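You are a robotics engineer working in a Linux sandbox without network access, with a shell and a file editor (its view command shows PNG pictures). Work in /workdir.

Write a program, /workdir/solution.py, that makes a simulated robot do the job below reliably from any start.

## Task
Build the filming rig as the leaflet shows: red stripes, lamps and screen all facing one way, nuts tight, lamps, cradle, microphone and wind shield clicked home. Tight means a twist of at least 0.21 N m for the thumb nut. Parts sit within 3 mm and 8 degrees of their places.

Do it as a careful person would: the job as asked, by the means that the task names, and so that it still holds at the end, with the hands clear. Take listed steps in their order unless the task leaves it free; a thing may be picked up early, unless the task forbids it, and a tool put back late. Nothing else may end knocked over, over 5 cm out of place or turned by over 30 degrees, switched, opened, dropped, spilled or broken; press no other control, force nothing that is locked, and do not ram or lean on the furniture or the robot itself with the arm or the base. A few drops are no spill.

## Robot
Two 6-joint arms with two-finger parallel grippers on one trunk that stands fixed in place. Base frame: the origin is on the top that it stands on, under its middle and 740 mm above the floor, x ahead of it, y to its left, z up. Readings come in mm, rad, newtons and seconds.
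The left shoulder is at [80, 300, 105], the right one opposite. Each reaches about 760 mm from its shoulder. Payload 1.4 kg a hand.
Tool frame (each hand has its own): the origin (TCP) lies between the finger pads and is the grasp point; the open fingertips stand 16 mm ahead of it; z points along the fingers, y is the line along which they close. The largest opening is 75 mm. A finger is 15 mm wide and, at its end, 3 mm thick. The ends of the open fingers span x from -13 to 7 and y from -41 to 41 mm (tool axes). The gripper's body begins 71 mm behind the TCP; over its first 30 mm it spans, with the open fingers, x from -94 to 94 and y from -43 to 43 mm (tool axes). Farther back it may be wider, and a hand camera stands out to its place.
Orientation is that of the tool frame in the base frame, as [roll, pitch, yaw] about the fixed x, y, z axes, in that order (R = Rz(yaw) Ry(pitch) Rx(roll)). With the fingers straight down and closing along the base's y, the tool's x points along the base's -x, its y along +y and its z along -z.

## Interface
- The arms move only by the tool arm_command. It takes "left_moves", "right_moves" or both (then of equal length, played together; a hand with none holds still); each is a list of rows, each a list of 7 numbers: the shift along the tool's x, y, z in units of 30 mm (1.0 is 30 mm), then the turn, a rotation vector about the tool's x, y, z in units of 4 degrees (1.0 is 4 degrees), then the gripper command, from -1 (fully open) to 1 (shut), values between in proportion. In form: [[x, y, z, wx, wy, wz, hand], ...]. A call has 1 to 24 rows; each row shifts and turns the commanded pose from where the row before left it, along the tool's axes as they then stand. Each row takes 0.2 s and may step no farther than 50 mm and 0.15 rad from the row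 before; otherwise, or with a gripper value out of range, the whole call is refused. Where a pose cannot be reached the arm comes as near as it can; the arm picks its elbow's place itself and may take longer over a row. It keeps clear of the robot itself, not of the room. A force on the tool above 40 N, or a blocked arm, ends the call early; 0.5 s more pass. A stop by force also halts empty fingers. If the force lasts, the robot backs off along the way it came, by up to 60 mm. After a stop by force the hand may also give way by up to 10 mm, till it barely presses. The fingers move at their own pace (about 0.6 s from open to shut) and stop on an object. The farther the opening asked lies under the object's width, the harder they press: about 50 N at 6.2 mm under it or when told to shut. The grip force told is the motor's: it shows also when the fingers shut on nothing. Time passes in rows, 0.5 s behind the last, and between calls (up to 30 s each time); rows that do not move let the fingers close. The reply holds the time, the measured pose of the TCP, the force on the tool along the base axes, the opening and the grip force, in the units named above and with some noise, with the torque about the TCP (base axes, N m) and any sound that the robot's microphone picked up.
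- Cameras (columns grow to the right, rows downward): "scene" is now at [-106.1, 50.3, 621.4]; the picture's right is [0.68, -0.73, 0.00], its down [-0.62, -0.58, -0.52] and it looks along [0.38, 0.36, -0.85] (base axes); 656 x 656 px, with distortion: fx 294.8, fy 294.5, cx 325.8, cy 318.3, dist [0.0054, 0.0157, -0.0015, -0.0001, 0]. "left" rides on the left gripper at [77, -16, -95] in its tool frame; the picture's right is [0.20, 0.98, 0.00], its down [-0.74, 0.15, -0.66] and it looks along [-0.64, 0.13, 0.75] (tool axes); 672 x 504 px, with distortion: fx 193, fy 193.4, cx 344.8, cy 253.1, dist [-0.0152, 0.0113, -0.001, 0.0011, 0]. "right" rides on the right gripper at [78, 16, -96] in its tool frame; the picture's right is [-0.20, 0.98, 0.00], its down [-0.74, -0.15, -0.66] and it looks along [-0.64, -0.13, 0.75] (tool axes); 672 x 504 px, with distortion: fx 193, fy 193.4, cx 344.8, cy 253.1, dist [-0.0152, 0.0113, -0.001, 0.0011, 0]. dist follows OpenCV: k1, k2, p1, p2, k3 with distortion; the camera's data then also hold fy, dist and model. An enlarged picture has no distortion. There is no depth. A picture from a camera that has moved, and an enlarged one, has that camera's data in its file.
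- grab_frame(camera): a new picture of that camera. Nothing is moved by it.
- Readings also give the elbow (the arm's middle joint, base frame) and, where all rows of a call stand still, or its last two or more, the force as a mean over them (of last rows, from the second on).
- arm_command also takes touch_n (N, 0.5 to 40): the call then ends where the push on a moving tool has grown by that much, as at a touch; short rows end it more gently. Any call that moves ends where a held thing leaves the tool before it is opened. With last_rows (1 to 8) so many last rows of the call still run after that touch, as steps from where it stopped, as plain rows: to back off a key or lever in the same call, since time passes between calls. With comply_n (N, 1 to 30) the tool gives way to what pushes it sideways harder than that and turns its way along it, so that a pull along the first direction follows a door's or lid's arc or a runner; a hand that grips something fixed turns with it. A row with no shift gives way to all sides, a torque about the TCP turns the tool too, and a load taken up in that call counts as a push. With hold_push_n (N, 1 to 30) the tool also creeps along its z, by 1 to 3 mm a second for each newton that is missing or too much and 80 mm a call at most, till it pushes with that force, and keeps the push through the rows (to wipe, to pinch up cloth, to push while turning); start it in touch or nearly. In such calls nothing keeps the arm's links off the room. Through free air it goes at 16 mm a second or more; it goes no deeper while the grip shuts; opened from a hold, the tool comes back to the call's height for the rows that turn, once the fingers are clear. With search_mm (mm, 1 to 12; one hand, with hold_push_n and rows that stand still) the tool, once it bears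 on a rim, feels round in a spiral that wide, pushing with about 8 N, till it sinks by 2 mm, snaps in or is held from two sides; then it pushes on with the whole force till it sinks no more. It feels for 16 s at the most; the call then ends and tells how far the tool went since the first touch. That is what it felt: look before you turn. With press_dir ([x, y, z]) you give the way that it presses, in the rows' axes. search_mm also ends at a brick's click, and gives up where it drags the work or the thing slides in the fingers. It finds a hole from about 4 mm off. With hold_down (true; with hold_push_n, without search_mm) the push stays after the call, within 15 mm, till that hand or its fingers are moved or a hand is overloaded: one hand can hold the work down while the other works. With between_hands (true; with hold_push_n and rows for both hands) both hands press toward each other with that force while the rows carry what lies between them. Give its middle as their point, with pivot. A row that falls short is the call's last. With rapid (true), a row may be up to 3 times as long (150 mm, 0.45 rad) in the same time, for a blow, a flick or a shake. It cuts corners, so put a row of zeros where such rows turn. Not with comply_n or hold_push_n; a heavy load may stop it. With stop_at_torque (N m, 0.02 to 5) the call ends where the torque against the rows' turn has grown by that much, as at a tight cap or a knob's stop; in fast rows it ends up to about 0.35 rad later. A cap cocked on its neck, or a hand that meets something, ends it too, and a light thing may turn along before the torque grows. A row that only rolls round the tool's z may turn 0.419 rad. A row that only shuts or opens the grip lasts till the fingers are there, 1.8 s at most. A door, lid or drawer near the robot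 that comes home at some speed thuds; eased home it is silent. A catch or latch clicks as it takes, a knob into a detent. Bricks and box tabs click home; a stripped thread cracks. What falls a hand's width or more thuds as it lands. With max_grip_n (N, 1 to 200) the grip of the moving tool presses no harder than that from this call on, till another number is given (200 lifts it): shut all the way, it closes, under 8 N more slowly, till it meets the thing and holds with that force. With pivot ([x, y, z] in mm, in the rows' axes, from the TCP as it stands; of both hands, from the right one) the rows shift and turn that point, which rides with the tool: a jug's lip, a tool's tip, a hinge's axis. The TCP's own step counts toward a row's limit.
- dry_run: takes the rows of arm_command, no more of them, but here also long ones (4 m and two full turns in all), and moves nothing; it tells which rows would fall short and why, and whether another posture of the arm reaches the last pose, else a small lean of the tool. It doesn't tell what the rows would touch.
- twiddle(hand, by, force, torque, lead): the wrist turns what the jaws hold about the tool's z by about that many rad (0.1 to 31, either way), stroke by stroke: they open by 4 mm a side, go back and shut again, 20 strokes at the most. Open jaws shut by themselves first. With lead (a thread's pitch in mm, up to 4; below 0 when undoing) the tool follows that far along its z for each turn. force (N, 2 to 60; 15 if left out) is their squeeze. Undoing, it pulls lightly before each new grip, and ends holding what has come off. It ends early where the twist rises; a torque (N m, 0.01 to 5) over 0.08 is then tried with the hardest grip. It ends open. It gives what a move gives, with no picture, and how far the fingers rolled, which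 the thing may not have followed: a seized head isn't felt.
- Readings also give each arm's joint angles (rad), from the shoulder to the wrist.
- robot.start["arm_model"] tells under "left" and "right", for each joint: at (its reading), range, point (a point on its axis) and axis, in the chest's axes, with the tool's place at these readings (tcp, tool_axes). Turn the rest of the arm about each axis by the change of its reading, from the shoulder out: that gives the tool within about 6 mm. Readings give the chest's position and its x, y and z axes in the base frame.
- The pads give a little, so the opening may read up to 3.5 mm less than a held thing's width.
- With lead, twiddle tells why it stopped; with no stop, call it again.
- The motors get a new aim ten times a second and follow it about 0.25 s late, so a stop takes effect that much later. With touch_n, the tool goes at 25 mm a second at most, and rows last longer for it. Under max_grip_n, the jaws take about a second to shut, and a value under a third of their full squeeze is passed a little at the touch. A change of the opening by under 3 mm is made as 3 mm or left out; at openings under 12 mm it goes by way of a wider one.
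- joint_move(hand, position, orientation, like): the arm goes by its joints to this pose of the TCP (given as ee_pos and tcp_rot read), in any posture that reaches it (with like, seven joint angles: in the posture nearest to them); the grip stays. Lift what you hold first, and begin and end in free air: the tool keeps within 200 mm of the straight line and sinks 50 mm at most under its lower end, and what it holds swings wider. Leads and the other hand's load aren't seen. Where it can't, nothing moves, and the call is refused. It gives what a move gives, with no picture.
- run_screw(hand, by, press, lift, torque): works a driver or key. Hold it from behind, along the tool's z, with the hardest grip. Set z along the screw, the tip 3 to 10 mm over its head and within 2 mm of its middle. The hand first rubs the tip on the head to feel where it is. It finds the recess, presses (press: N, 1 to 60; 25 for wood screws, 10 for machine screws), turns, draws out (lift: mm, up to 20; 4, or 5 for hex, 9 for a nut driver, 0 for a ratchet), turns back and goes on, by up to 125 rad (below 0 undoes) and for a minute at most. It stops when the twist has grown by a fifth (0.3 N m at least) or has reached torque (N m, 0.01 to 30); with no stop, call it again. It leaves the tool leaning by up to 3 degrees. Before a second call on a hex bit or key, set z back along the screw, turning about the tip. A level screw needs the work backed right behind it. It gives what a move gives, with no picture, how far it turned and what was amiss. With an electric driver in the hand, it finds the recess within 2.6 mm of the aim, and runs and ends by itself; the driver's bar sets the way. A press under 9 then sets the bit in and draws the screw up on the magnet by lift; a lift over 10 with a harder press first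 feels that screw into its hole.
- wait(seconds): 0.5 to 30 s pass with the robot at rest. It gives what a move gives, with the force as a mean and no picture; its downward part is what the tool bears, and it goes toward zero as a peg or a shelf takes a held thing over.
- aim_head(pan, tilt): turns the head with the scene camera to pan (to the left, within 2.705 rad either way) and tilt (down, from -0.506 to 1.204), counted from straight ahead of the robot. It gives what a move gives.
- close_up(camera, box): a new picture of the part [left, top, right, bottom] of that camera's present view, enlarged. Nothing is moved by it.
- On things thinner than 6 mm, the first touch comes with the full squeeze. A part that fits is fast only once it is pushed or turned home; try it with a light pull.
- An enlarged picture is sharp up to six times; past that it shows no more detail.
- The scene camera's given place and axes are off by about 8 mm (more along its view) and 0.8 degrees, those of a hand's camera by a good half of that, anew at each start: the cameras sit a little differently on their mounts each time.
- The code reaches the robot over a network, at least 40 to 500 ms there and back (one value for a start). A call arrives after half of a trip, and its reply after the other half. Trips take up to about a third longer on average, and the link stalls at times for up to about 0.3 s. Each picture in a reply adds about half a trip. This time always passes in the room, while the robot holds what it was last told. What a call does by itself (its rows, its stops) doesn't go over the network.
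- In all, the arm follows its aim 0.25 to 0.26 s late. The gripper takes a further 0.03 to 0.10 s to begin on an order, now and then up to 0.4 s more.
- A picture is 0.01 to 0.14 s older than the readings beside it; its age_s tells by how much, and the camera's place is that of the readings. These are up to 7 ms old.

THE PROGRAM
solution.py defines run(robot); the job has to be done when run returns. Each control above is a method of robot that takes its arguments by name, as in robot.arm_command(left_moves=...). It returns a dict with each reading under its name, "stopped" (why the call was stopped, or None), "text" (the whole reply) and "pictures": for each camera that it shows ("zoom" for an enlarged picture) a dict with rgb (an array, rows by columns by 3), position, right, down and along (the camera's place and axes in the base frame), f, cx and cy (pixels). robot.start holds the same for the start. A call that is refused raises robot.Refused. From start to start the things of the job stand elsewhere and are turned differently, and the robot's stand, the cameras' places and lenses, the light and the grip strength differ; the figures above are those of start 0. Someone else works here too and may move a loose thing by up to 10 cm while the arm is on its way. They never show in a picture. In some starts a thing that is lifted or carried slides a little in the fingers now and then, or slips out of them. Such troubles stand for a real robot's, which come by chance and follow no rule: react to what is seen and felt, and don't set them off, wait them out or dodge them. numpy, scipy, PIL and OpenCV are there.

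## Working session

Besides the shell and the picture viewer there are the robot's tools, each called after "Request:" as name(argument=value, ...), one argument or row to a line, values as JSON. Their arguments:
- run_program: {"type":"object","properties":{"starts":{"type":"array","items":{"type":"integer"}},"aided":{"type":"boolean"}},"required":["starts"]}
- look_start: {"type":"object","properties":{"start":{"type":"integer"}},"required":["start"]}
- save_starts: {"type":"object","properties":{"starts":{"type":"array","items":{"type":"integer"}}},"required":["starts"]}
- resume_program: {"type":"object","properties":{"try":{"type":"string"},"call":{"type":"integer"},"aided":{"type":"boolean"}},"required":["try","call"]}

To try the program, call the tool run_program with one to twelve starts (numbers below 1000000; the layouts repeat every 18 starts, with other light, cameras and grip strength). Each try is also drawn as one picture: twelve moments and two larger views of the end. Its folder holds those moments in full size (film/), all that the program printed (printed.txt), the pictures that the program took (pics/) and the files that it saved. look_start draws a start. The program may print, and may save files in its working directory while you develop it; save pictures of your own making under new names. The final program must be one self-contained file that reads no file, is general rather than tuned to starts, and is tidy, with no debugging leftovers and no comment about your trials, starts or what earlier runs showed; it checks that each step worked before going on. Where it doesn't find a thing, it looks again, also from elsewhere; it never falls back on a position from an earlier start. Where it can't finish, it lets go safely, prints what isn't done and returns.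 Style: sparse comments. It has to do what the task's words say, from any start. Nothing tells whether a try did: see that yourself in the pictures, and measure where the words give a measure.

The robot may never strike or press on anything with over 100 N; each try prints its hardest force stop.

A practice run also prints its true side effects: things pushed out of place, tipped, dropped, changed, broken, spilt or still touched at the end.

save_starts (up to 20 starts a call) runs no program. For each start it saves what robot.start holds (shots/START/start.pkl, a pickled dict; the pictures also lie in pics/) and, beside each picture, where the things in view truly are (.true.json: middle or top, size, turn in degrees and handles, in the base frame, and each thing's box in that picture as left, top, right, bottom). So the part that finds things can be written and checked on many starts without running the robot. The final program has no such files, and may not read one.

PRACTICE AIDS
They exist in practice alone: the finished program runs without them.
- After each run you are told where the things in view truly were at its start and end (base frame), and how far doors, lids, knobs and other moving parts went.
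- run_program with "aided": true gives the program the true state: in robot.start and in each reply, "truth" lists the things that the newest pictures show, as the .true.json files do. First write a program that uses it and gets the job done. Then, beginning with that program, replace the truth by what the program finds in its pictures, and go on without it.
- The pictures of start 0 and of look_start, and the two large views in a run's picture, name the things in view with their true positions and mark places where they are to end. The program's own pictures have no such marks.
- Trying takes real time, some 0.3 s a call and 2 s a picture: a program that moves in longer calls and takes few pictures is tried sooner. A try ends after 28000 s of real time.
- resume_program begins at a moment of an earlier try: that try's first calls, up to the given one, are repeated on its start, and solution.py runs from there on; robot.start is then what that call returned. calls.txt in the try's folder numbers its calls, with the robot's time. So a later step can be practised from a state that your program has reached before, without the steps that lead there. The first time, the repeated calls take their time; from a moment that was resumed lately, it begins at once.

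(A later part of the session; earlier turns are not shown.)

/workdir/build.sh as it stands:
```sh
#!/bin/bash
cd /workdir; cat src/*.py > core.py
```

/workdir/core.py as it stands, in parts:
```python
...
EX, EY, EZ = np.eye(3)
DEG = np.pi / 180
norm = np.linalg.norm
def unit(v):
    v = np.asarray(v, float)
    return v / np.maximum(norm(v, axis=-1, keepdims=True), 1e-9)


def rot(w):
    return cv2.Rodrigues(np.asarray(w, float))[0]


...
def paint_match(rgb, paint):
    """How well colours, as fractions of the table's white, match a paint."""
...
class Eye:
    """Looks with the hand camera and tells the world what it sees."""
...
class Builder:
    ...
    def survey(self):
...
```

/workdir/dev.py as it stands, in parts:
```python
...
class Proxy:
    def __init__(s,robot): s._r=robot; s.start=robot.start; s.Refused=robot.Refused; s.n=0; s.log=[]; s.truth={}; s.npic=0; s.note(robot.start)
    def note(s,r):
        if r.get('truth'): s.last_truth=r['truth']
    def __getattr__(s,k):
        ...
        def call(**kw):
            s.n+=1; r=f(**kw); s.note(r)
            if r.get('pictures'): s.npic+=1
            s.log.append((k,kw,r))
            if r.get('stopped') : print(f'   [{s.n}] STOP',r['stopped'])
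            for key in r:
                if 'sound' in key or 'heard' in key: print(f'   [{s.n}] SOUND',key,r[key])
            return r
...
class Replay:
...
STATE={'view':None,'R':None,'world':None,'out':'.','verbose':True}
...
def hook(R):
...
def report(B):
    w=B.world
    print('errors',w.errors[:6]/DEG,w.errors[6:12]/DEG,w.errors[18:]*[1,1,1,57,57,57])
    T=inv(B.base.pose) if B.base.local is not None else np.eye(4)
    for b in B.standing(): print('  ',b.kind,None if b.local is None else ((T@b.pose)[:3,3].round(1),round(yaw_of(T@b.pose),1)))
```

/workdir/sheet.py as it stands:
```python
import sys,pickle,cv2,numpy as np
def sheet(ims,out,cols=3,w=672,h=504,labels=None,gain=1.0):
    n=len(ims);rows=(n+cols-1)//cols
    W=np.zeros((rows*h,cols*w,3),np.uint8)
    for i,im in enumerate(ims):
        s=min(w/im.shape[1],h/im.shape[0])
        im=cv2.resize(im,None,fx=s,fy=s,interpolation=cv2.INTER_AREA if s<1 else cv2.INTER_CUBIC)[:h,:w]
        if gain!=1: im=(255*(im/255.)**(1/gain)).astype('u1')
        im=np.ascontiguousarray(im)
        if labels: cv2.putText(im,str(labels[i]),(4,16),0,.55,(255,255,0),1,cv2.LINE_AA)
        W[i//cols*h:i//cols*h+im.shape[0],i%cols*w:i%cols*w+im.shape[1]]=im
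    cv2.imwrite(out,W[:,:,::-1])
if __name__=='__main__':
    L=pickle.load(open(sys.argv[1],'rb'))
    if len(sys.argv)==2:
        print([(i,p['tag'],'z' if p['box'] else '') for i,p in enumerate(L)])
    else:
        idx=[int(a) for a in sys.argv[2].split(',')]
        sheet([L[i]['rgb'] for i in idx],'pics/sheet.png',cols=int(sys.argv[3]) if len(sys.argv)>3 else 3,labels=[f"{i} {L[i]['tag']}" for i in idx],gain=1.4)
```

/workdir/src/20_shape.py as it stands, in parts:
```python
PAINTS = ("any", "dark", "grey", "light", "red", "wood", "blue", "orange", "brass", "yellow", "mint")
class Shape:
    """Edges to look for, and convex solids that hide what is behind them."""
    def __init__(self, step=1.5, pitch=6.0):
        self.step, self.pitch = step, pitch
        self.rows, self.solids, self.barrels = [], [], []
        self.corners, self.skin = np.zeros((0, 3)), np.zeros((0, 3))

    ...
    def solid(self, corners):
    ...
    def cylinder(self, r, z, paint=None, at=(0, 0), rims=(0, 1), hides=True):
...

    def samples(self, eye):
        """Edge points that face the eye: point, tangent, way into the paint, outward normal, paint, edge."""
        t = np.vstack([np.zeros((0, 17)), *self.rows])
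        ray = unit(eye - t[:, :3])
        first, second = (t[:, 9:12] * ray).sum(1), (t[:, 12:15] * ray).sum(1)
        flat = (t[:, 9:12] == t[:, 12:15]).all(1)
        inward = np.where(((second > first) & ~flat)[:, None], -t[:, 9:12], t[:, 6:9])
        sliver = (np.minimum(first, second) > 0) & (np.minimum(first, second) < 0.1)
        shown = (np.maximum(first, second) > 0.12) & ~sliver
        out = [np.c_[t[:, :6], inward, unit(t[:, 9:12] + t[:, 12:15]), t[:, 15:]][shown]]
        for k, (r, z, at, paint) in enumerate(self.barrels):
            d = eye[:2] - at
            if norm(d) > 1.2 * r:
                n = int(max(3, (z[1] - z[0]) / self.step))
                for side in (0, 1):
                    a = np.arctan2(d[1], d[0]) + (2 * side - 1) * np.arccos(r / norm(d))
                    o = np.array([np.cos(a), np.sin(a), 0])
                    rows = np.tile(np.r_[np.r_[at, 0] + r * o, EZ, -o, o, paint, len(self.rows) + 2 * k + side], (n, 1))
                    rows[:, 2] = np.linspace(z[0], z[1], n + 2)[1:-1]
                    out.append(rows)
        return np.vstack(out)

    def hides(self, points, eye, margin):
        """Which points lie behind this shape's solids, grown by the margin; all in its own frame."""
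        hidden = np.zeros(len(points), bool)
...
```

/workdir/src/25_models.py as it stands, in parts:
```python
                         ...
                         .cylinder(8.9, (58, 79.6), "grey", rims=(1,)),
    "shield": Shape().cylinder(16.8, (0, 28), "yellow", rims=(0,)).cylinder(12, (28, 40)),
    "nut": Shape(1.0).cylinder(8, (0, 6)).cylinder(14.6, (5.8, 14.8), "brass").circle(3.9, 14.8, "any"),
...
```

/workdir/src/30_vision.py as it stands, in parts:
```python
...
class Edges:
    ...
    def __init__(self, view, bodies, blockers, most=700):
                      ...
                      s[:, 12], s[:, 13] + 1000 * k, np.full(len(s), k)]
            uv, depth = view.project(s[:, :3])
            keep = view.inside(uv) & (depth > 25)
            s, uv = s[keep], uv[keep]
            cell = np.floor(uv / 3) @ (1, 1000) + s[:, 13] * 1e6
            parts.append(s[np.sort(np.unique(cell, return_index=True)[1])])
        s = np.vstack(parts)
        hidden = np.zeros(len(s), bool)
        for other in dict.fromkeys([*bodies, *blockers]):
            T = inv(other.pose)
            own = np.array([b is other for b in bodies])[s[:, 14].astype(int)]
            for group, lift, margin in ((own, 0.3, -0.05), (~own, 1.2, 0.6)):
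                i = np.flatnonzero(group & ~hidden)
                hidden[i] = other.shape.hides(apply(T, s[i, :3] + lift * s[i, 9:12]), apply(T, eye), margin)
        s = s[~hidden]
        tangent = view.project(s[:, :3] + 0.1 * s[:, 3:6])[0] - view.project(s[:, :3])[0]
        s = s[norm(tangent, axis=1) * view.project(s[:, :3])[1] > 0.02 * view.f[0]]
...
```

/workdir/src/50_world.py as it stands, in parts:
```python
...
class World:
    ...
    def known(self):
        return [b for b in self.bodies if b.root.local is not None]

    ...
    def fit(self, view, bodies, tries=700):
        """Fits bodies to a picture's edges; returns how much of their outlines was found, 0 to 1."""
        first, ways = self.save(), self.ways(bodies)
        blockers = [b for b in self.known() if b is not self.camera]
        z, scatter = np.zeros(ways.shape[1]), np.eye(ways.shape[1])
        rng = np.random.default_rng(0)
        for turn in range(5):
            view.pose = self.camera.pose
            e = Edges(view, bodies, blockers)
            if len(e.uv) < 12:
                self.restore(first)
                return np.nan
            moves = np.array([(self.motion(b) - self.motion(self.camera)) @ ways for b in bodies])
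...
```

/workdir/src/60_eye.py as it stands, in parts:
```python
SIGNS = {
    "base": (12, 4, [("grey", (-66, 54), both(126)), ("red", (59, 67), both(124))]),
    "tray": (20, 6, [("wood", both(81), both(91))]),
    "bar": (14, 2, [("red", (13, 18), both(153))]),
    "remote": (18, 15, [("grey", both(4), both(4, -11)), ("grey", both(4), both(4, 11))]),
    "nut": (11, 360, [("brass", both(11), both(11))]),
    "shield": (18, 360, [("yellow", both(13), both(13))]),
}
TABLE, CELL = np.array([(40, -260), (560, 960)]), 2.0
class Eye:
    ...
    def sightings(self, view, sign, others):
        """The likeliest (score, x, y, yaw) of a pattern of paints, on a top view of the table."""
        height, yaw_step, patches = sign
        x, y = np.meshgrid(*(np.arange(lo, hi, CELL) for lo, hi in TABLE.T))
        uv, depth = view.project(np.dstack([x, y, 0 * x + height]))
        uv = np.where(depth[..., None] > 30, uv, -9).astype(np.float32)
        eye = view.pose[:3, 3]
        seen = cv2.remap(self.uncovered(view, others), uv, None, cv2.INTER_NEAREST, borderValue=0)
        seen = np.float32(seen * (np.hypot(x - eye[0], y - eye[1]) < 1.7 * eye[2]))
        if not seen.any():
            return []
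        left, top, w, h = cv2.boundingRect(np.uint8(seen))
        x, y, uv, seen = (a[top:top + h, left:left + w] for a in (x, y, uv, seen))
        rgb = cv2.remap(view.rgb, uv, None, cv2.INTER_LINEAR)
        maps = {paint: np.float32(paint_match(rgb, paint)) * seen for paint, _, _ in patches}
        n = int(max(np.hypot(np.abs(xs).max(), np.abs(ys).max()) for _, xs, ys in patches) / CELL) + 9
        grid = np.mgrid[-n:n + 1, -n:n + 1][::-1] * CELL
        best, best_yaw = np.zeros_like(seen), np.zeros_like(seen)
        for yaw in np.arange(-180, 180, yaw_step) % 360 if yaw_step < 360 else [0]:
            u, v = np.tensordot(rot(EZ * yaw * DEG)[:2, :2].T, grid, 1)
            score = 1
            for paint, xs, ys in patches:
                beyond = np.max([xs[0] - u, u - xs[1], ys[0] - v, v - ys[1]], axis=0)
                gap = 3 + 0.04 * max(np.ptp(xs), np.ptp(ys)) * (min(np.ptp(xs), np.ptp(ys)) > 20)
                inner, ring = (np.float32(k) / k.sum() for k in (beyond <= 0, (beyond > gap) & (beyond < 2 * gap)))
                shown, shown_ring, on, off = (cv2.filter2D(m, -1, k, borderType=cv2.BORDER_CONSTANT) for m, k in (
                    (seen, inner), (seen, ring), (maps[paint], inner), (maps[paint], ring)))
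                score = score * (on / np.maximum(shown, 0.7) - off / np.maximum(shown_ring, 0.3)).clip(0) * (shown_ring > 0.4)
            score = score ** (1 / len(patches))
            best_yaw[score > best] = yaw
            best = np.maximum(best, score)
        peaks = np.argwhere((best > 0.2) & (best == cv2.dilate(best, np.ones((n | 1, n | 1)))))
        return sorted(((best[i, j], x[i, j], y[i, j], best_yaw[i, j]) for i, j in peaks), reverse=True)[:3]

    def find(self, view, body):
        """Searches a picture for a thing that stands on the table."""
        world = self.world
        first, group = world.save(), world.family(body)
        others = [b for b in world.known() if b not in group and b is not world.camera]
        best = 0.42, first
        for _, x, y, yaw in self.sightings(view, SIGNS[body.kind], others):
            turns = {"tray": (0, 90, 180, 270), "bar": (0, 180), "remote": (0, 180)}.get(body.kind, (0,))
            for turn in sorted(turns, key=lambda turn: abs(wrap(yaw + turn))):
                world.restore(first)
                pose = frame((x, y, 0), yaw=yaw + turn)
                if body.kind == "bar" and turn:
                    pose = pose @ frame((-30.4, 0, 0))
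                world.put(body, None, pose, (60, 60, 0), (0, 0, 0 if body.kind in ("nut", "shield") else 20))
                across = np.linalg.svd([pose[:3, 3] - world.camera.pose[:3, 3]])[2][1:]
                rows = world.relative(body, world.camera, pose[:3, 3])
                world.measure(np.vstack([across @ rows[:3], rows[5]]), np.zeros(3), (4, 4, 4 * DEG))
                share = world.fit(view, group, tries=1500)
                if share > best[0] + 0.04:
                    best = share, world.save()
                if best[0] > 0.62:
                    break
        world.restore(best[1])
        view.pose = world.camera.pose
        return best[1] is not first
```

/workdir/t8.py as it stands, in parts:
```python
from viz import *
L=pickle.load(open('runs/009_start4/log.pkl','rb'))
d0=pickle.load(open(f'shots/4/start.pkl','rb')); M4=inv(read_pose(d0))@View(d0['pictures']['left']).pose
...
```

```bash
cd /workdir; ls runs | tail -4; cat runs/011*/printed.txt
```

```text
010_start4
011_start0
011_start1
011_start4
[204. 197. 184.]
   [0] fit left finger+1 0.92 moved [  4.2   4.2 -11. ] 0.3deg 0.0s
   [2] find base True [255. 399.   0.] -1 4.3s
   [2] find bar True [418. 376.  -0.] -7 5.0s
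   [2] find nut True [485. 604.   0.] 0 0.2s
   [2] find nut True [442. 688.   0.] 0 0.1s
   [4] fit base+0 0.76 moved [11.7 -4.5  2.5] 0.6deg 0.1s
   [4] fit bar+0 0.76 moved [-0.7 -1.2 -0.3] 0.3deg 0.0s
   [4] find shield True [384. 178.   0.] 0 0.1s
   [4] find remote True [408.  73.   0.] -29 1.1s
   [7] fit remote+0 0.83 moved [-1.8 -2.5 -0.8] 0.5deg 0.0s
   [7] find tray True [205.  99.  -0.] -8 1.7s
   [9] fit tray+6 0.78 moved [-0.5 -4.6  0.5] 0.3deg 0.4s
   [9] fit base+0 0.94 moved [-0.6 -1.  -0.5] 0.2deg 0.1s
   [9] fit bar+0 0.88 moved [-0.1  1.   0.5] 0.1deg 0.1s
   [9] fit shield+0 0.06 moved [ 0. -0.  0.] 0.0deg 0.1s
   [9] fit remote+0 0.78 moved [-0.2 -0.  -0. ] 0.1deg 0.0s
   [11] fit tray+6 0.80 moved [ 2.5 -3.9  2.2] 0.6deg 0.1s
   [11] fit base+0 0.74 moved [0.2 0.2 0.6] 0.1deg 0.1s
   [11] fit bar+0 0.72 moved [ 0.1 -0.3 -0. ] 0.1deg 0.1s
   [11] fit shield+0 0.15 moved [-0. -0.  0.] 0.0deg 0.1s
   [11] fit remote+0 0.63 moved [-0.1 -0.1  0.1] 0.0deg 0.0s
   [11] fit nut+0 0.86 moved [1.1 1.9 0.3] 0.0deg 0.0s
   [11] fit nut+0 0.87 moved [1.2 2.  0.2] 0.0deg 0.0s
   [14] fit base+0 0.79 moved [-1.9  0.2 -0.3] 0.3deg 0.1s
   [14] fit bar+0 0.84 moved [0.3 0.6 0.3] 0.2deg 0.0s
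   [14] fit nut+0 0.91 moved [0.3 0.5 0.4] 0.1deg 0.0s
   [14] fit nut+0 0.80 moved [0.4 0.  0.1] 0.1deg 0.0s
   [14] find tray True [240. 712.   0.] 7 1.0s
errors [ 0.   -0.6  -0.77 -3.33 -3.04  1.02] [ 0.    0.12 -0.02 -0.09  1.21 -0.  ] [-0.    0.   -3.4   0.45 -0.44 -0.  ]
   base (array([0., 0., 0.]), np.float64(-0.0))
   bar (array([155.1, -17.2,   0. ]), np.float64(-2.6))
   remote (array([ 153.2, -321.2,   -0. ]), np.float64(-28.7))
   shield (array([ 129.1, -216.4,   -0. ]), np.float64(0.8))
   nut (array([206.8, 216.5,   0. ]), np.float64(0.8))
   nut (array([157.8, 296.9,   0. ]), np.float64(0.8))
   tray (array([ -47.7, -296.2,   -0. ]), np.float64(-8.3))
   tray (array([-22. , 318.8,   0. ]), np.float64(8.0))
real 139.9631564617157
[205. 202. 191.]
   [0] fit left finger+1 0.90 moved [ 5.3 -2.2  0.2] 0.2deg 0.0s
   [2] find base True [226. 391.   0.] 4 4.3s
   [2] find bar True [376. 388.   0.] 13 3.6s
   [2] find nut True [269. 564.   0.] 0 0.2s
   [2] find nut True [380. 619.   0.] 0 0.1s
   [4] fit base+0 0.71 moved [-12.5   0.5  -3. ] 1.1deg 0.1s
   [4] fit bar+0 0.66 moved [-0.6 -0.6 -0.6] 0.2deg 0.0s
   [4] fit nut+0 0.58 moved [-0.7 -0.1 -0.1] 0.0deg 0.0s
   [4] fit nut+0 0.51 moved [-0.2  0.6  0.1] 0.0deg 0.0s
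   [4] find shield True [346. 114.   0.] 0 0.1s
   [4] find remote True [418. 128.   0.] -2 2.0s
   [7] fit shield+0 0.29 moved [-0. -0.  0.] 0.0deg 0.0s
   [7] fit remote+0 0.89 moved [-4.7 -2.2 -4.1] 0.8deg 0.0s
   [7] find tray True [178.  79.   0.] -7 1.7s
   [9] fit tray+6 0.74 moved [ 2.6  0.3 -1.8] 0.5deg 0.5s
   [9] fit base+0 0.94 moved [ 0.7 -0.1 -0.3] 0.1deg 0.1s
   [9] fit bar+0 0.79 moved [-0.6  0.6 -0.3] 0.1deg 0.1s
   [9] fit shield+0 0.11 moved [0. 0. 0.] 0.0deg 0.1s
   [9] fit remote+0 0.54 moved [-0.3 -0.1  0. ] 0.1deg 0.1s
   [11] fit tray+6 0.77 moved [ 1.5  1.5 -1.8] 0.3deg 0.2s
   [11] fit base+0 0.74 moved [-1.1  0.5  1.8] 0.4deg 0.2s
   [11] fit bar+0 0.68 moved [-0.2 -0.3 -0.3] 0.1deg 0.1s
   [11] fit shield+0 0.20 moved [0. 0. 0.] 0.0deg 0.1s
   [11] fit remote+0 0.57 moved [-0.3 -0.1  0.1] 0.2deg 0.1s
   [11] fit nut+0 0.82 moved [0.4 1.2 0. ] 0.1deg 0.1s
   [11] fit nut+0 0.84 moved [1.  1.6 0.3] 0.1deg 0.1s
   [14] fit base+0 0.77 moved [-3.3  2.8 -1.3] 0.6deg 0.1s
   [14] fit bar+0 0.87 moved [0.2 0.7 0.1] 0.3deg 0.0s
   [14] fit nut+0 0.76 moved [0.1 0.2 0.2] 0.1deg 0.0s
   [14] fit nut+0 0.81 moved [0.5 0.2 0.4] 0.1deg 0.0s
errors [ 0.   -0.08  1.43  1.3  -2.77 -4.77] [-0.    0.12  0.04  0.25  0.33 -0.  ] [-0.    0.    2.67  0.04 -1.04  0.  ]
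   base (array([0., 0., 0.]), np.float64(-0.0))
   bar (array([153.5, -16.1,  -0. ]), np.float64(6.8))
   remote (array([ 185.4, -268.3,   -0. ]), np.float64(-2.0))
   shield (array([ 113.7, -281.2,   -0. ]), np.float64(0.4))
   nut (array([ 64.9, 170.3,   0. ]), np.float64(0.4))
   nut (array([182.2, 216.6,   0. ]), np.float64(0.4))
   tray (array([ -51.8, -315.5,   -0. ]), np.float64(-7.5))
   tray None
real 137.00889420509338
[178. 170. 158.]
   [0] fit left finger+1 0.93 moved [5.1 2.1 2.9] 0.2deg 0.1s
   [2] find base True [245. 352.   0.] 1 2.4s
   [2] find bar True [377. 356.  -0.] 1 2.5s
   [2] find nut True [366. 557.   0.] 0 0.1s
   [2] find nut True [387. 635.   0.] 0 0.1s
   [4] fit base+0 0.67 moved [ 5.4 -3.9  0.1] 0.4deg 0.3s
   [4] fit bar+0 0.62 moved [-0.4 -1.4  0.1] 0.2deg 0.1s
   [4] fit nut+0 0.48 moved [-0.5 -0.  -0.1] 0.2deg 0.0s
   [4] fit nut+0 0.45 moved [-0.2  0.4  0.1] 0.1deg 0.0s
   [4] find shield True [376. 137.   0.] 0 0.1s
   [4] find remote True [446.  64.  -0.] -19 1.0s
   [7] fit shield+0 0.31 moved [-0.  0. -0.] 0.0deg 0.0s
   [7] fit remote+0 0.78 moved [-4.9 -2.2 -6. ] 1.3deg 0.1s
   [7] find tray True [203.  25.   0.] 1 2.2s
   [9] fit tray+6 0.70 moved [ 3.  -4.5  2. ] 0.5deg 0.2s
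   [9] fit base+0 0.83 moved [-0.3 -0.2 -0.2] 0.1deg 0.1s
   [9] fit bar+0 0.78 moved [-0.1  0.2 -0.3] 0.1deg 0.1s
   [9] fit shield+0 0.05 moved [ 0.  0. -0.] 0.0deg 0.0s
   [9] fit remote+0 0.44 moved [-0.4 -0.1  0. ] 0.0deg 0.0s
   [11] fit tray+6 0.66 moved [ 3.  -1.1  1.1] 0.3deg 0.1s
   [11] fit base+0 0.66 moved [0.2 0.3 0.6] 0.1deg 0.1s
   [11] fit bar+0 0.65 moved [ 0.1 -0.4 -0.2] 0.1deg 0.1s
   [11] fit shield+0 0.09 moved [ 0.  0. -0.] 0.0deg 0.1s
   [11] fit remote+0 0.44 moved [-0.2  0.  -0.1] 0.0deg 0.0s
   [11] fit nut+0 0.83 moved [0.6 1.4 0.2] 0.0deg 0.0s
   [11] fit nut+0 0.83 moved [0.7 2.5 0.2] 0.0deg 0.0s
   [14] fit base+0 0.70 moved [-1.5  1.9 -1.4] 0.6deg 0.1s
   [14] fit bar+0 0.86 moved [-0.   0.1 -0.6] 0.1deg 0.0s
   [14] fit nut+0 0.78 moved [0.4 0.4 0.4] 0.1deg 0.0s
   [14] fit nut+0 0.70 moved [0.3 0.1 0.2] 0.1deg 0.0s
   [14] find tray True [192. 678.  -0.] 2 1.1s
errors [ 0.   -0.02 -0.41 -1.7  -0.34 -0.64] [ 0.    0.17 -0.01 -0.08  0.99  0.  ] [-0.    0.   -0.03  0.41 -0.93  0.  ]
   base (array([0., 0., 0.]), np.float64(-0.0))
   bar (array([123. ,   5.4,  -0. ]), np.float64(2.5))
   remote (array([ 196.3, -287.8,   -0. ]), np.float64(-20.3))
   shield (array([ 128.1, -213.8,   -0. ]), np.float64(0.1))
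   nut (array([105.5, 206.6,   0. ]), np.float64(0.1))
   nut (array([123.7, 286.7,   0. ]), np.float64(0.1))
   tray (array([ -45.3, -325.2,   -0. ]), np.float64(-0.1))
   tray (array([-57.1, 328.8,   0. ]), np.float64(1.9))
real 145.91195225715637
```

```bash
cd /workdir; python3 - <<'E'
s=open('src/60_eye.py').read()
a=s.index('        left, top, w, h = cv2.boundingRect');b=s.index('    def find(self')
s=s[:a]+'''        rgb = cv2.remap(view.rgb, uv, None, cv2.INTER_LINEAR)
        layers = np.float32(np.dstack([seen] + [paint_match(rgb, paint) * seen for paint, _, _ in patches]))
        left, top, w, h = cv2.boundingRect(np.uint8(seen))
        middle, n = np.array([left + w / 2, top + h / 2]), int(np.hypot(w, h) / 2)
        pad = int(max(np.abs([xs, ys]).max() for _, xs, ys in patches) / CELL) + 16
        found = []
        for yaw in yaws:
            R = rot(EZ * yaw * DEG)[:2, :2]
            turned = cv2.warpAffine(layers, np.c_[R, middle - R @ (n + pad, n + pad)], (2 * (n + pad),) * 2,
                                    flags=cv2.INTER_LINEAR | cv2.WARP_INVERSE_MAP)
            sums = cv2.integral(turned, sdepth=cv2.CV_32F)

            def total(xs, ys, grow, layer):
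                (x0, x1), (y0, y1) = np.rint((np.array([xs, ys]) + (-grow, grow)) / CELL + 0.5).astype(int) + pad
                parts = [sums[j:j + 2 * n:2, i:i + 2 * n:2, [0, layer]] for j in (y0, y1) for i in (x0, x1)]
                return parts[0] - parts[1] - parts[2] + parts[3], (x1 - x0) * (y1 - y0)

            score = 1
            for k, (_, xs, ys) in enumerate(patches):
                gap = 4 + 0.04 * min(np.ptp(xs), np.ptp(ys))
                (inner, area), (near, near_area), (far, far_area) = (total(xs, ys, i * gap, k + 1) for i in range(3))
                ring, ring_area = far - near, far_area - near_area
                on = inner[..., 1] / np.maximum(inner[..., 0], 0.7 * area)
                off = ring[..., 1] / np.maximum(ring[..., 0], 1)
                score = score * (on - off).clip(0) ** (1 / len(patches)) * (ring[..., 0] > 0.4 * ring_area)
            score = np.float32(score)
            for i, j in np.argwhere((score > 0.2) & (score == cv2.dilate(score, np.ones((9, 9)))))[:50]:
                found.append((score[i, j], *TABLE[0] + CELL * (middle + R @ (2 * j - n, 2 * i - n)), yaw))
        apart = []
        for sighting in sorted(found, reverse=True):
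            if all(norm(np.subtract(sighting[1:3], other[1:3])) > 25 + (pad - 16) * CELL / 2 for other in apart):
                apart.append(sighting)
        return apart[:3]

'''+s[b:]
s=s.replace("height, yaw_step, patches = sign","height, yaws, patches = sign")
s=s.replace('"base": (12, 4,','"base": (12, range(-180, 180, 6),').replace('"tray": (20, 6,','"tray": (20, range(-90, 90, 6),').replace('"bar": (14, 2,','"bar": (14, range(-90, 90, 2),').replace('"remote": (18, 15,','"remote": (18, range(-90, 90, 15),').replace('(11, 360,','(11, [0],').replace('(18, 360,','(18, [0],')
open('src/60_eye.py','w').write(s)
s=open('dev.py').read()
s=s.replace("s.n+=1; r=f(**kw); s.note(r)","s.n+=1; t=time.time(); r=f(**kw); s.note(r); s.times[k]=s.times.get(k,np.zeros(2))+(1,time.time()-t)").replace("s.npic=0;","s.npic=0; s.times={};")
s+='''
def quiet():
    sys.stdout=open('dev.txt','w',buffering=1)
def loud(*a):
    print(*a); print(*a,file=sys.__stdout__ if STATE.get('stdout') is None else STATE['stdout'])
'''
s=s.replace("def quiet():\n","def quiet():\n    STATE['stdout']=sys.stdout\n")
open('dev.py','w').write(s)
E
./build.sh; cat > rep.py <<'E'
from dev import *
import glob
run=glob.glob(f'runs/{sys.argv[1]}*')[0]
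os.makedirs('/tmp/ov',exist_ok=True); STATE['out']='/tmp/ov'; STATE['verbose']=2
R=Proxy(Replay(run+'/log.pkl'));hook(R);t=time.time()
B=Builder(R)
try: B.survey()
except SystemExit as e: print(e)
report(B);print(time.time()-t)
E
python3 rep.py 011_start1 | grep -v ' fit ' | head -50
cat > ov.py <<'E'
import sys,glob,cv2
from sheet import sheet
d=sys.argv[1] if sys.argv[1].startswith('/') else glob.glob(f'runs/{sys.argv[1]}*')[0]
fs=sorted(glob.glob(d+'/ov*.jpg'))
if len(sys.argv)<3: print([int(f[-8:-4]) for f in fs]); sys.exit()
sel=[]
for a in sys.argv[2].split(','):
    lo,hi=(a.split('-')*2)[:2]; sel+=[f for f in fs if int(lo)<=int(f[-8:-4])<=int(hi)]
sel=sel[:12];c=int(sys.argv[3]) if len(sys.argv)>3 else min(3,len(sel))
sheet([cv2.imread(f)[:,:,::-1] for f in sel],'pics/sheet.png',cols=c,labels=[f[-8:-4] for f in sel])
E
python3 ov.py 011_start1 0-20
```

```text
   [2] find tray False   5.6s
   [2] find tray False   4.9s
   [2] find base True [226. 391.   0.] 4 1.0s
   [2] find bar True [377. 387.   0.] 12 0.9s
   [2] find shield False   0.0s
   [2] find remote False   0.5s
   [2] find nut True [271. 563.   0.] 0 0.1s
   [2] find nut True [382. 619.   0.] 0 0.1s
   [4] find tray False   7.5s
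   [4] find tray False   6.5s
   [4] find shield True [348. 115.   0.] 0 0.0s
   [4] find remote True [420. 130.  -0.] -1 0.3s
   [7] find tray True [179.  79.  -0.] -7 1.7s
   [7] find tray False   5.3s
   [9] find tray False   6.6s
   [11] find tray False   5.3s
   [14] find tray False   5.4s
errors [ 0.    0.35  1.51  1.2  -2.67 -4.65] [-0.    0.02  0.05  0.26  0.44  0.  ] [-0.   -0.    3.38 -0.04 -1.   -0.  ]
   base (array([0., 0., 0.]), np.float64(0.0))
   bar (array([153.6, -16. ,  -0. ]), np.float64(6.8))
   remote (array([ 185.5, -268.3,   -0. ]), np.float64(-2.0))
   shield (array([ 113.9, -281.3,   -0. ]), np.float64(0.2))
   nut (array([ 65. , 170.4,  -0. ]), np.float64(0.2))
   nut (array([182.3, 216.7,  -0. ]), np.float64(0.2))
   tray (array([ -51.8, -315.6,   -0. ]), np.float64(-7.5))
   tray None
55.666680335998535
```

View /workdir/pics/sheet.png

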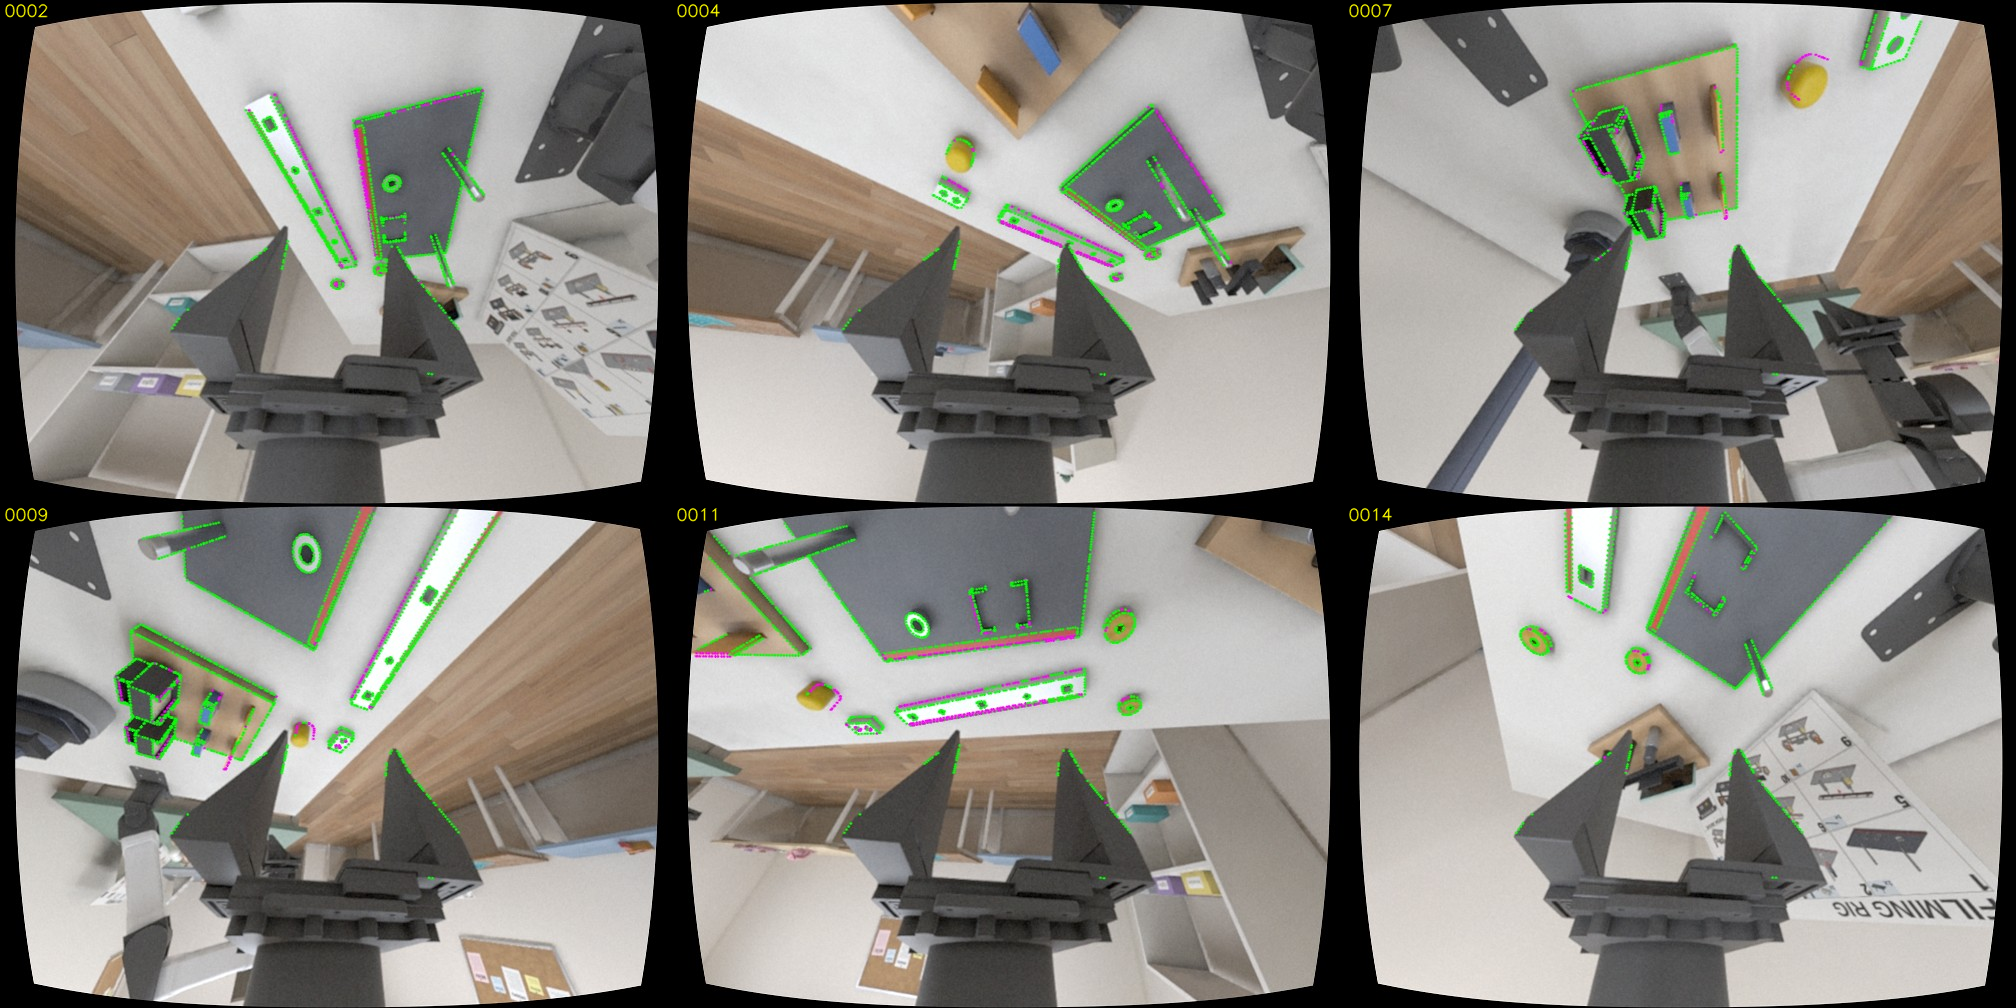

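```bash
cd /workdir; python3 - <<'E'
s=open('src/20_shape.py').read()
s=s.replace("        self.rows, self.solids, self.barrels = [], [], []\n","        self.rows, self.solids, self.barrels, self.domes = [], [], [], []\n")
s=s.replace('''    def samples(self, eye):''','''    def dome(self, profile, paint):
        """A convex round body, given by (radius, height) pairs; only its outline is looked for."""
        def rings(n, profile):
            a = np.arange(n) * 2 * np.pi / n
            return np.array([(r * c, r * s, z) for r, z in profile for c, s in zip(np.cos(a), np.sin(a))])
        self.domes.append((rings(48, profile), PAINTS.index(paint)))
        return self.solid(rings(12, profile))

    def outline(self, points, eye):
        middle = points.mean(0)
        p = (points - eye) @ np.linalg.svd([middle - eye])[2].T
        ring = points[ConvexHull(p[:, 1:] / np.abs(p[:, :1])).vertices]
        sides = np.roll(ring, -1, 0) - ring
        ends = np.cumsum(norm(sides, axis=1))
        run = np.arange(0, ends[-1], self.step)
        i = np.searchsorted(ends, run)
        along = unit(sides[i])
        at = ring[i] + sides[i] - along * (ends[i] - run)[:, None]
        out = unit(np.cross(along, at - eye))
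        out *= np.sign(((at - middle) * out).sum(1))[:, None]
        return at, along, out, np.floor(6 * run / ends[-1])

    def samples(self, eye):''')
s=s.replace('''                    out.append(rows)
        return np.vstack(out)''','''                    out.append(rows)
        for points, paint in self.domes:
            at, along, normal, sector = self.outline(points, eye)
            out.append(np.c_[at, along, -normal, normal, np.full(len(at), paint), 900 + sector])
        return np.vstack(out)''')
open('src/20_shape.py','w').write(s)
s=open('src/25_models.py').read()
s=s.replace('''Shape().cylinder(16.8, (0, 28), "yellow", rims=(0,)).cylinder(12, (28, 40)),''','''Shape().dome([(16.8, 0)] + [(16.8 * np.cos(a), 25 + 15 * np.sin(a)) for a in np.linspace(0, 1.45, 9)], "yellow"),''')
open('src/25_models.py','w').write(s)
s=open('src/50_world.py').read()
s=s.replace("        blockers = [b for b in self.known() if b is not self.camera]\n","        blockers = [] if bodies == self.fingers else [b for b in self.known() if b is not self.camera]\n")
open('src/50_world.py','w').write(s)
s=open('src/30_vision.py').read()
s=s.replace("for other in dict.fromkeys([*bodies, *blockers]):","for other in blockers:")
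open('src/30_vision.py','w').write(s)
s=open('src/60_eye.py').read()
s=s.replace("(on - off).clip(0)","(on - 1.6 * off).clip(0)")
open('src/60_eye.py','w').write(s)
E
./build.sh; python3 rep.py 011_start4 | grep -v 'False   0\|fit [bnr]' | head -50;  python3 ov.py /tmp/ov 4-11
```

```text
   [0] fit left finger+1 0.96 moved [5.2 2.2 2.4] 0.4deg 0.1s
   [2] find tray False   4.9s
   [2] find tray False   4.4s
   [2] find base True [245. 352.   0.] 1 0.8s
   [2] find bar True [377. 357.  -0.] 1 0.8s
   [2] find nut True [365. 557.   0.] 0 0.1s
   [2] find nut True [385. 636.   0.] 0 0.1s
   [4] find tray False   6.9s
   [4] find tray False   6.1s
   [4] find shield True [371. 136.   0.] 0 0.1s
   [4] find remote True [446.  64.  -0.] -19 0.3s
   [7] fit shield+0 0.57 moved [-5.5 -1.7 -3.2] 0.8deg 0.0s
   [7] find tray True [197.  29.   0.] 0 1.8s
   [7] find tray False   2.9s
   [9] fit tray+6 0.71 moved [ 2.  -8.9  3.7] 0.9deg 0.2s
   [9] fit shield+0 0.55 moved [-0.7 -0.2 -0. ] 0.1deg 0.0s
   [9] find tray False   7.8s
   [11] fit tray+6 0.65 moved [ 3.2 -3.1  3.1] 0.5deg 0.1s
   [11] fit shield+0 0.56 moved [-0.4 -0.2  0.1] 0.0deg 0.0s
   [11] find tray False   4.3s
   [14] find tray True [192. 677.   0.] 2 1.4s
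errors [ 0.   -0.83 -0.31 -1.62 -0.47 -0.97] [ 0.    0.32 -0.01 -0.12  0.84 -0.  ] [-0.   -0.   -0.82  0.61 -1.01 -0.  ]
   base (array([0., 0., 0.]), np.float64(-0.0))
   bar (array([123. ,   5.4,   0. ]), np.float64(2.4))
   remote (array([ 195.6, -287.2,   -0. ]), np.float64(-19.7))
   shield (array([ 120.8, -216.5,   -0. ]), np.float64(0.3))
   nut (array([105.5, 206.6,   0. ]), np.float64(0.3))
   nut (array([123.8, 286.9,   0. ]), np.float64(0.3))
   tray (array([ -45.3, -324.9,   -0. ]), np.float64(-0.0))
   tray (array([-57.6, 328.9,   0. ]), np.float64(2.0))
47.343496561050415
```

```bash
cd /workdir; cat > /tmp/a.py <<'E'
import sys;sys.path.insert(0,'/workdir')
from dev import *
import glob
sg=Eye.sightings
def sg2(s,view,sign,o):
    t=time.time();r=sg(s,view,sign,o)
    if r: print(view.n,sign[2][0][0],np.array(r).round(2).tolist(),round(time.time()-t,1))
    return r
Eye.sightings=sg2
STATE['out']='/tmp/ov'; STATE['verbose']=0
R=Proxy(Replay('runs/011_start4/log.pkl'));hook(R);B=Builder(R);B.survey()
E
python3 /tmp/a.py
```

```text
2 wood [[0.51, 527.67, 301.15, 6.0], [0.4, 164.78, 604.77, 54.0]] 0.1
2 wood [[0.51, 527.67, 301.15, 6.0], [0.4, 164.78, 604.77, 54.0]] 0.1
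2 grey [[0.81, 232.0, 347.0, 0.0], [0.34, 232.0, 447.0, 0.0]] 0.2
   [2] find base True [245. 352.   0.] 1 0.8s
2 red [[0.57, 366.73, 356.5, 4.0], [0.44, 372.17, 246.41, 2.0], [0.26, 358.11, 462.29, 6.0]] 0.3
   [2] find bar True [377. 357.  -0.] 1 0.8s
2 grey [[0.49, 371.39, 614.2, 15.0], [0.48, 352.0, 217.0, 0.0], [0.47, 184.0, 377.0, 0.0]] 0.0
2 brass [[0.9, 364.0, 557.0, 0.0], [0.88, 384.0, 637.0, 0.0]] 0.0
   [2] find nut True [365. 557.   0.] 0 0.1s
2 brass [[0.86, 384.0, 637.0, 0.0]] 0.0
   [2] find nut True [385. 636.   0.] 0 0.1s
4 wood [[0.37, 528.24, 95.93, 18.0], [0.35, 517.3, 215.85, -24.0], [0.3, 522.27, 308.48, -72.0]] 0.1
4 wood [[0.37, 528.24, 95.93, 18.0], [0.35, 517.3, 215.85, -24.0], [0.3, 522.27, 308.48, -72.0]] 0.1
4 yellow [[0.76, 378.0, 135.0, 0.0]] 0.0
   [4] find shield True [371. 136.   0.] 0 0.1s
4 grey [[0.67, 446.85, 64.76, -15.0], [0.5, 342.69, 138.95, -30.0], [0.44, 170.0, 403.0, 0.0]] 0.1
   [4] find remote True [446.  64.  -0.] -19 0.3s
7 wood [[0.73, 200.0, 35.0, 0.0], [0.51, 520.15, -43.09, 24.0], [0.22, 300.0, 31.0, 0.0]] 0.1
   [7] find tray True [197.  29.   0.] 0 1.9s
7 wood [[0.51, 521.17, -39.45, 24.0]] 0.1
9 wood [[0.33, 491.81, 82.49, -24.0], [0.31, 531.73, 400.36, -30.0], [0.21, 528.01, 269.54, 18.0]] 0.1
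11 wood [[0.43, 527.92, 410.54, 30.0], [0.38, 521.58, 495.57, -24.0]] 0.1
14 wood [[0.72, 188.0, 671.0, 0.0], [0.32, 264.0, 671.0, 0.0], [0.23, 80.0, 671.0, 0.0]] 0.1
   [14] find tray True [192. 677.   0.] 2 1.4s
```

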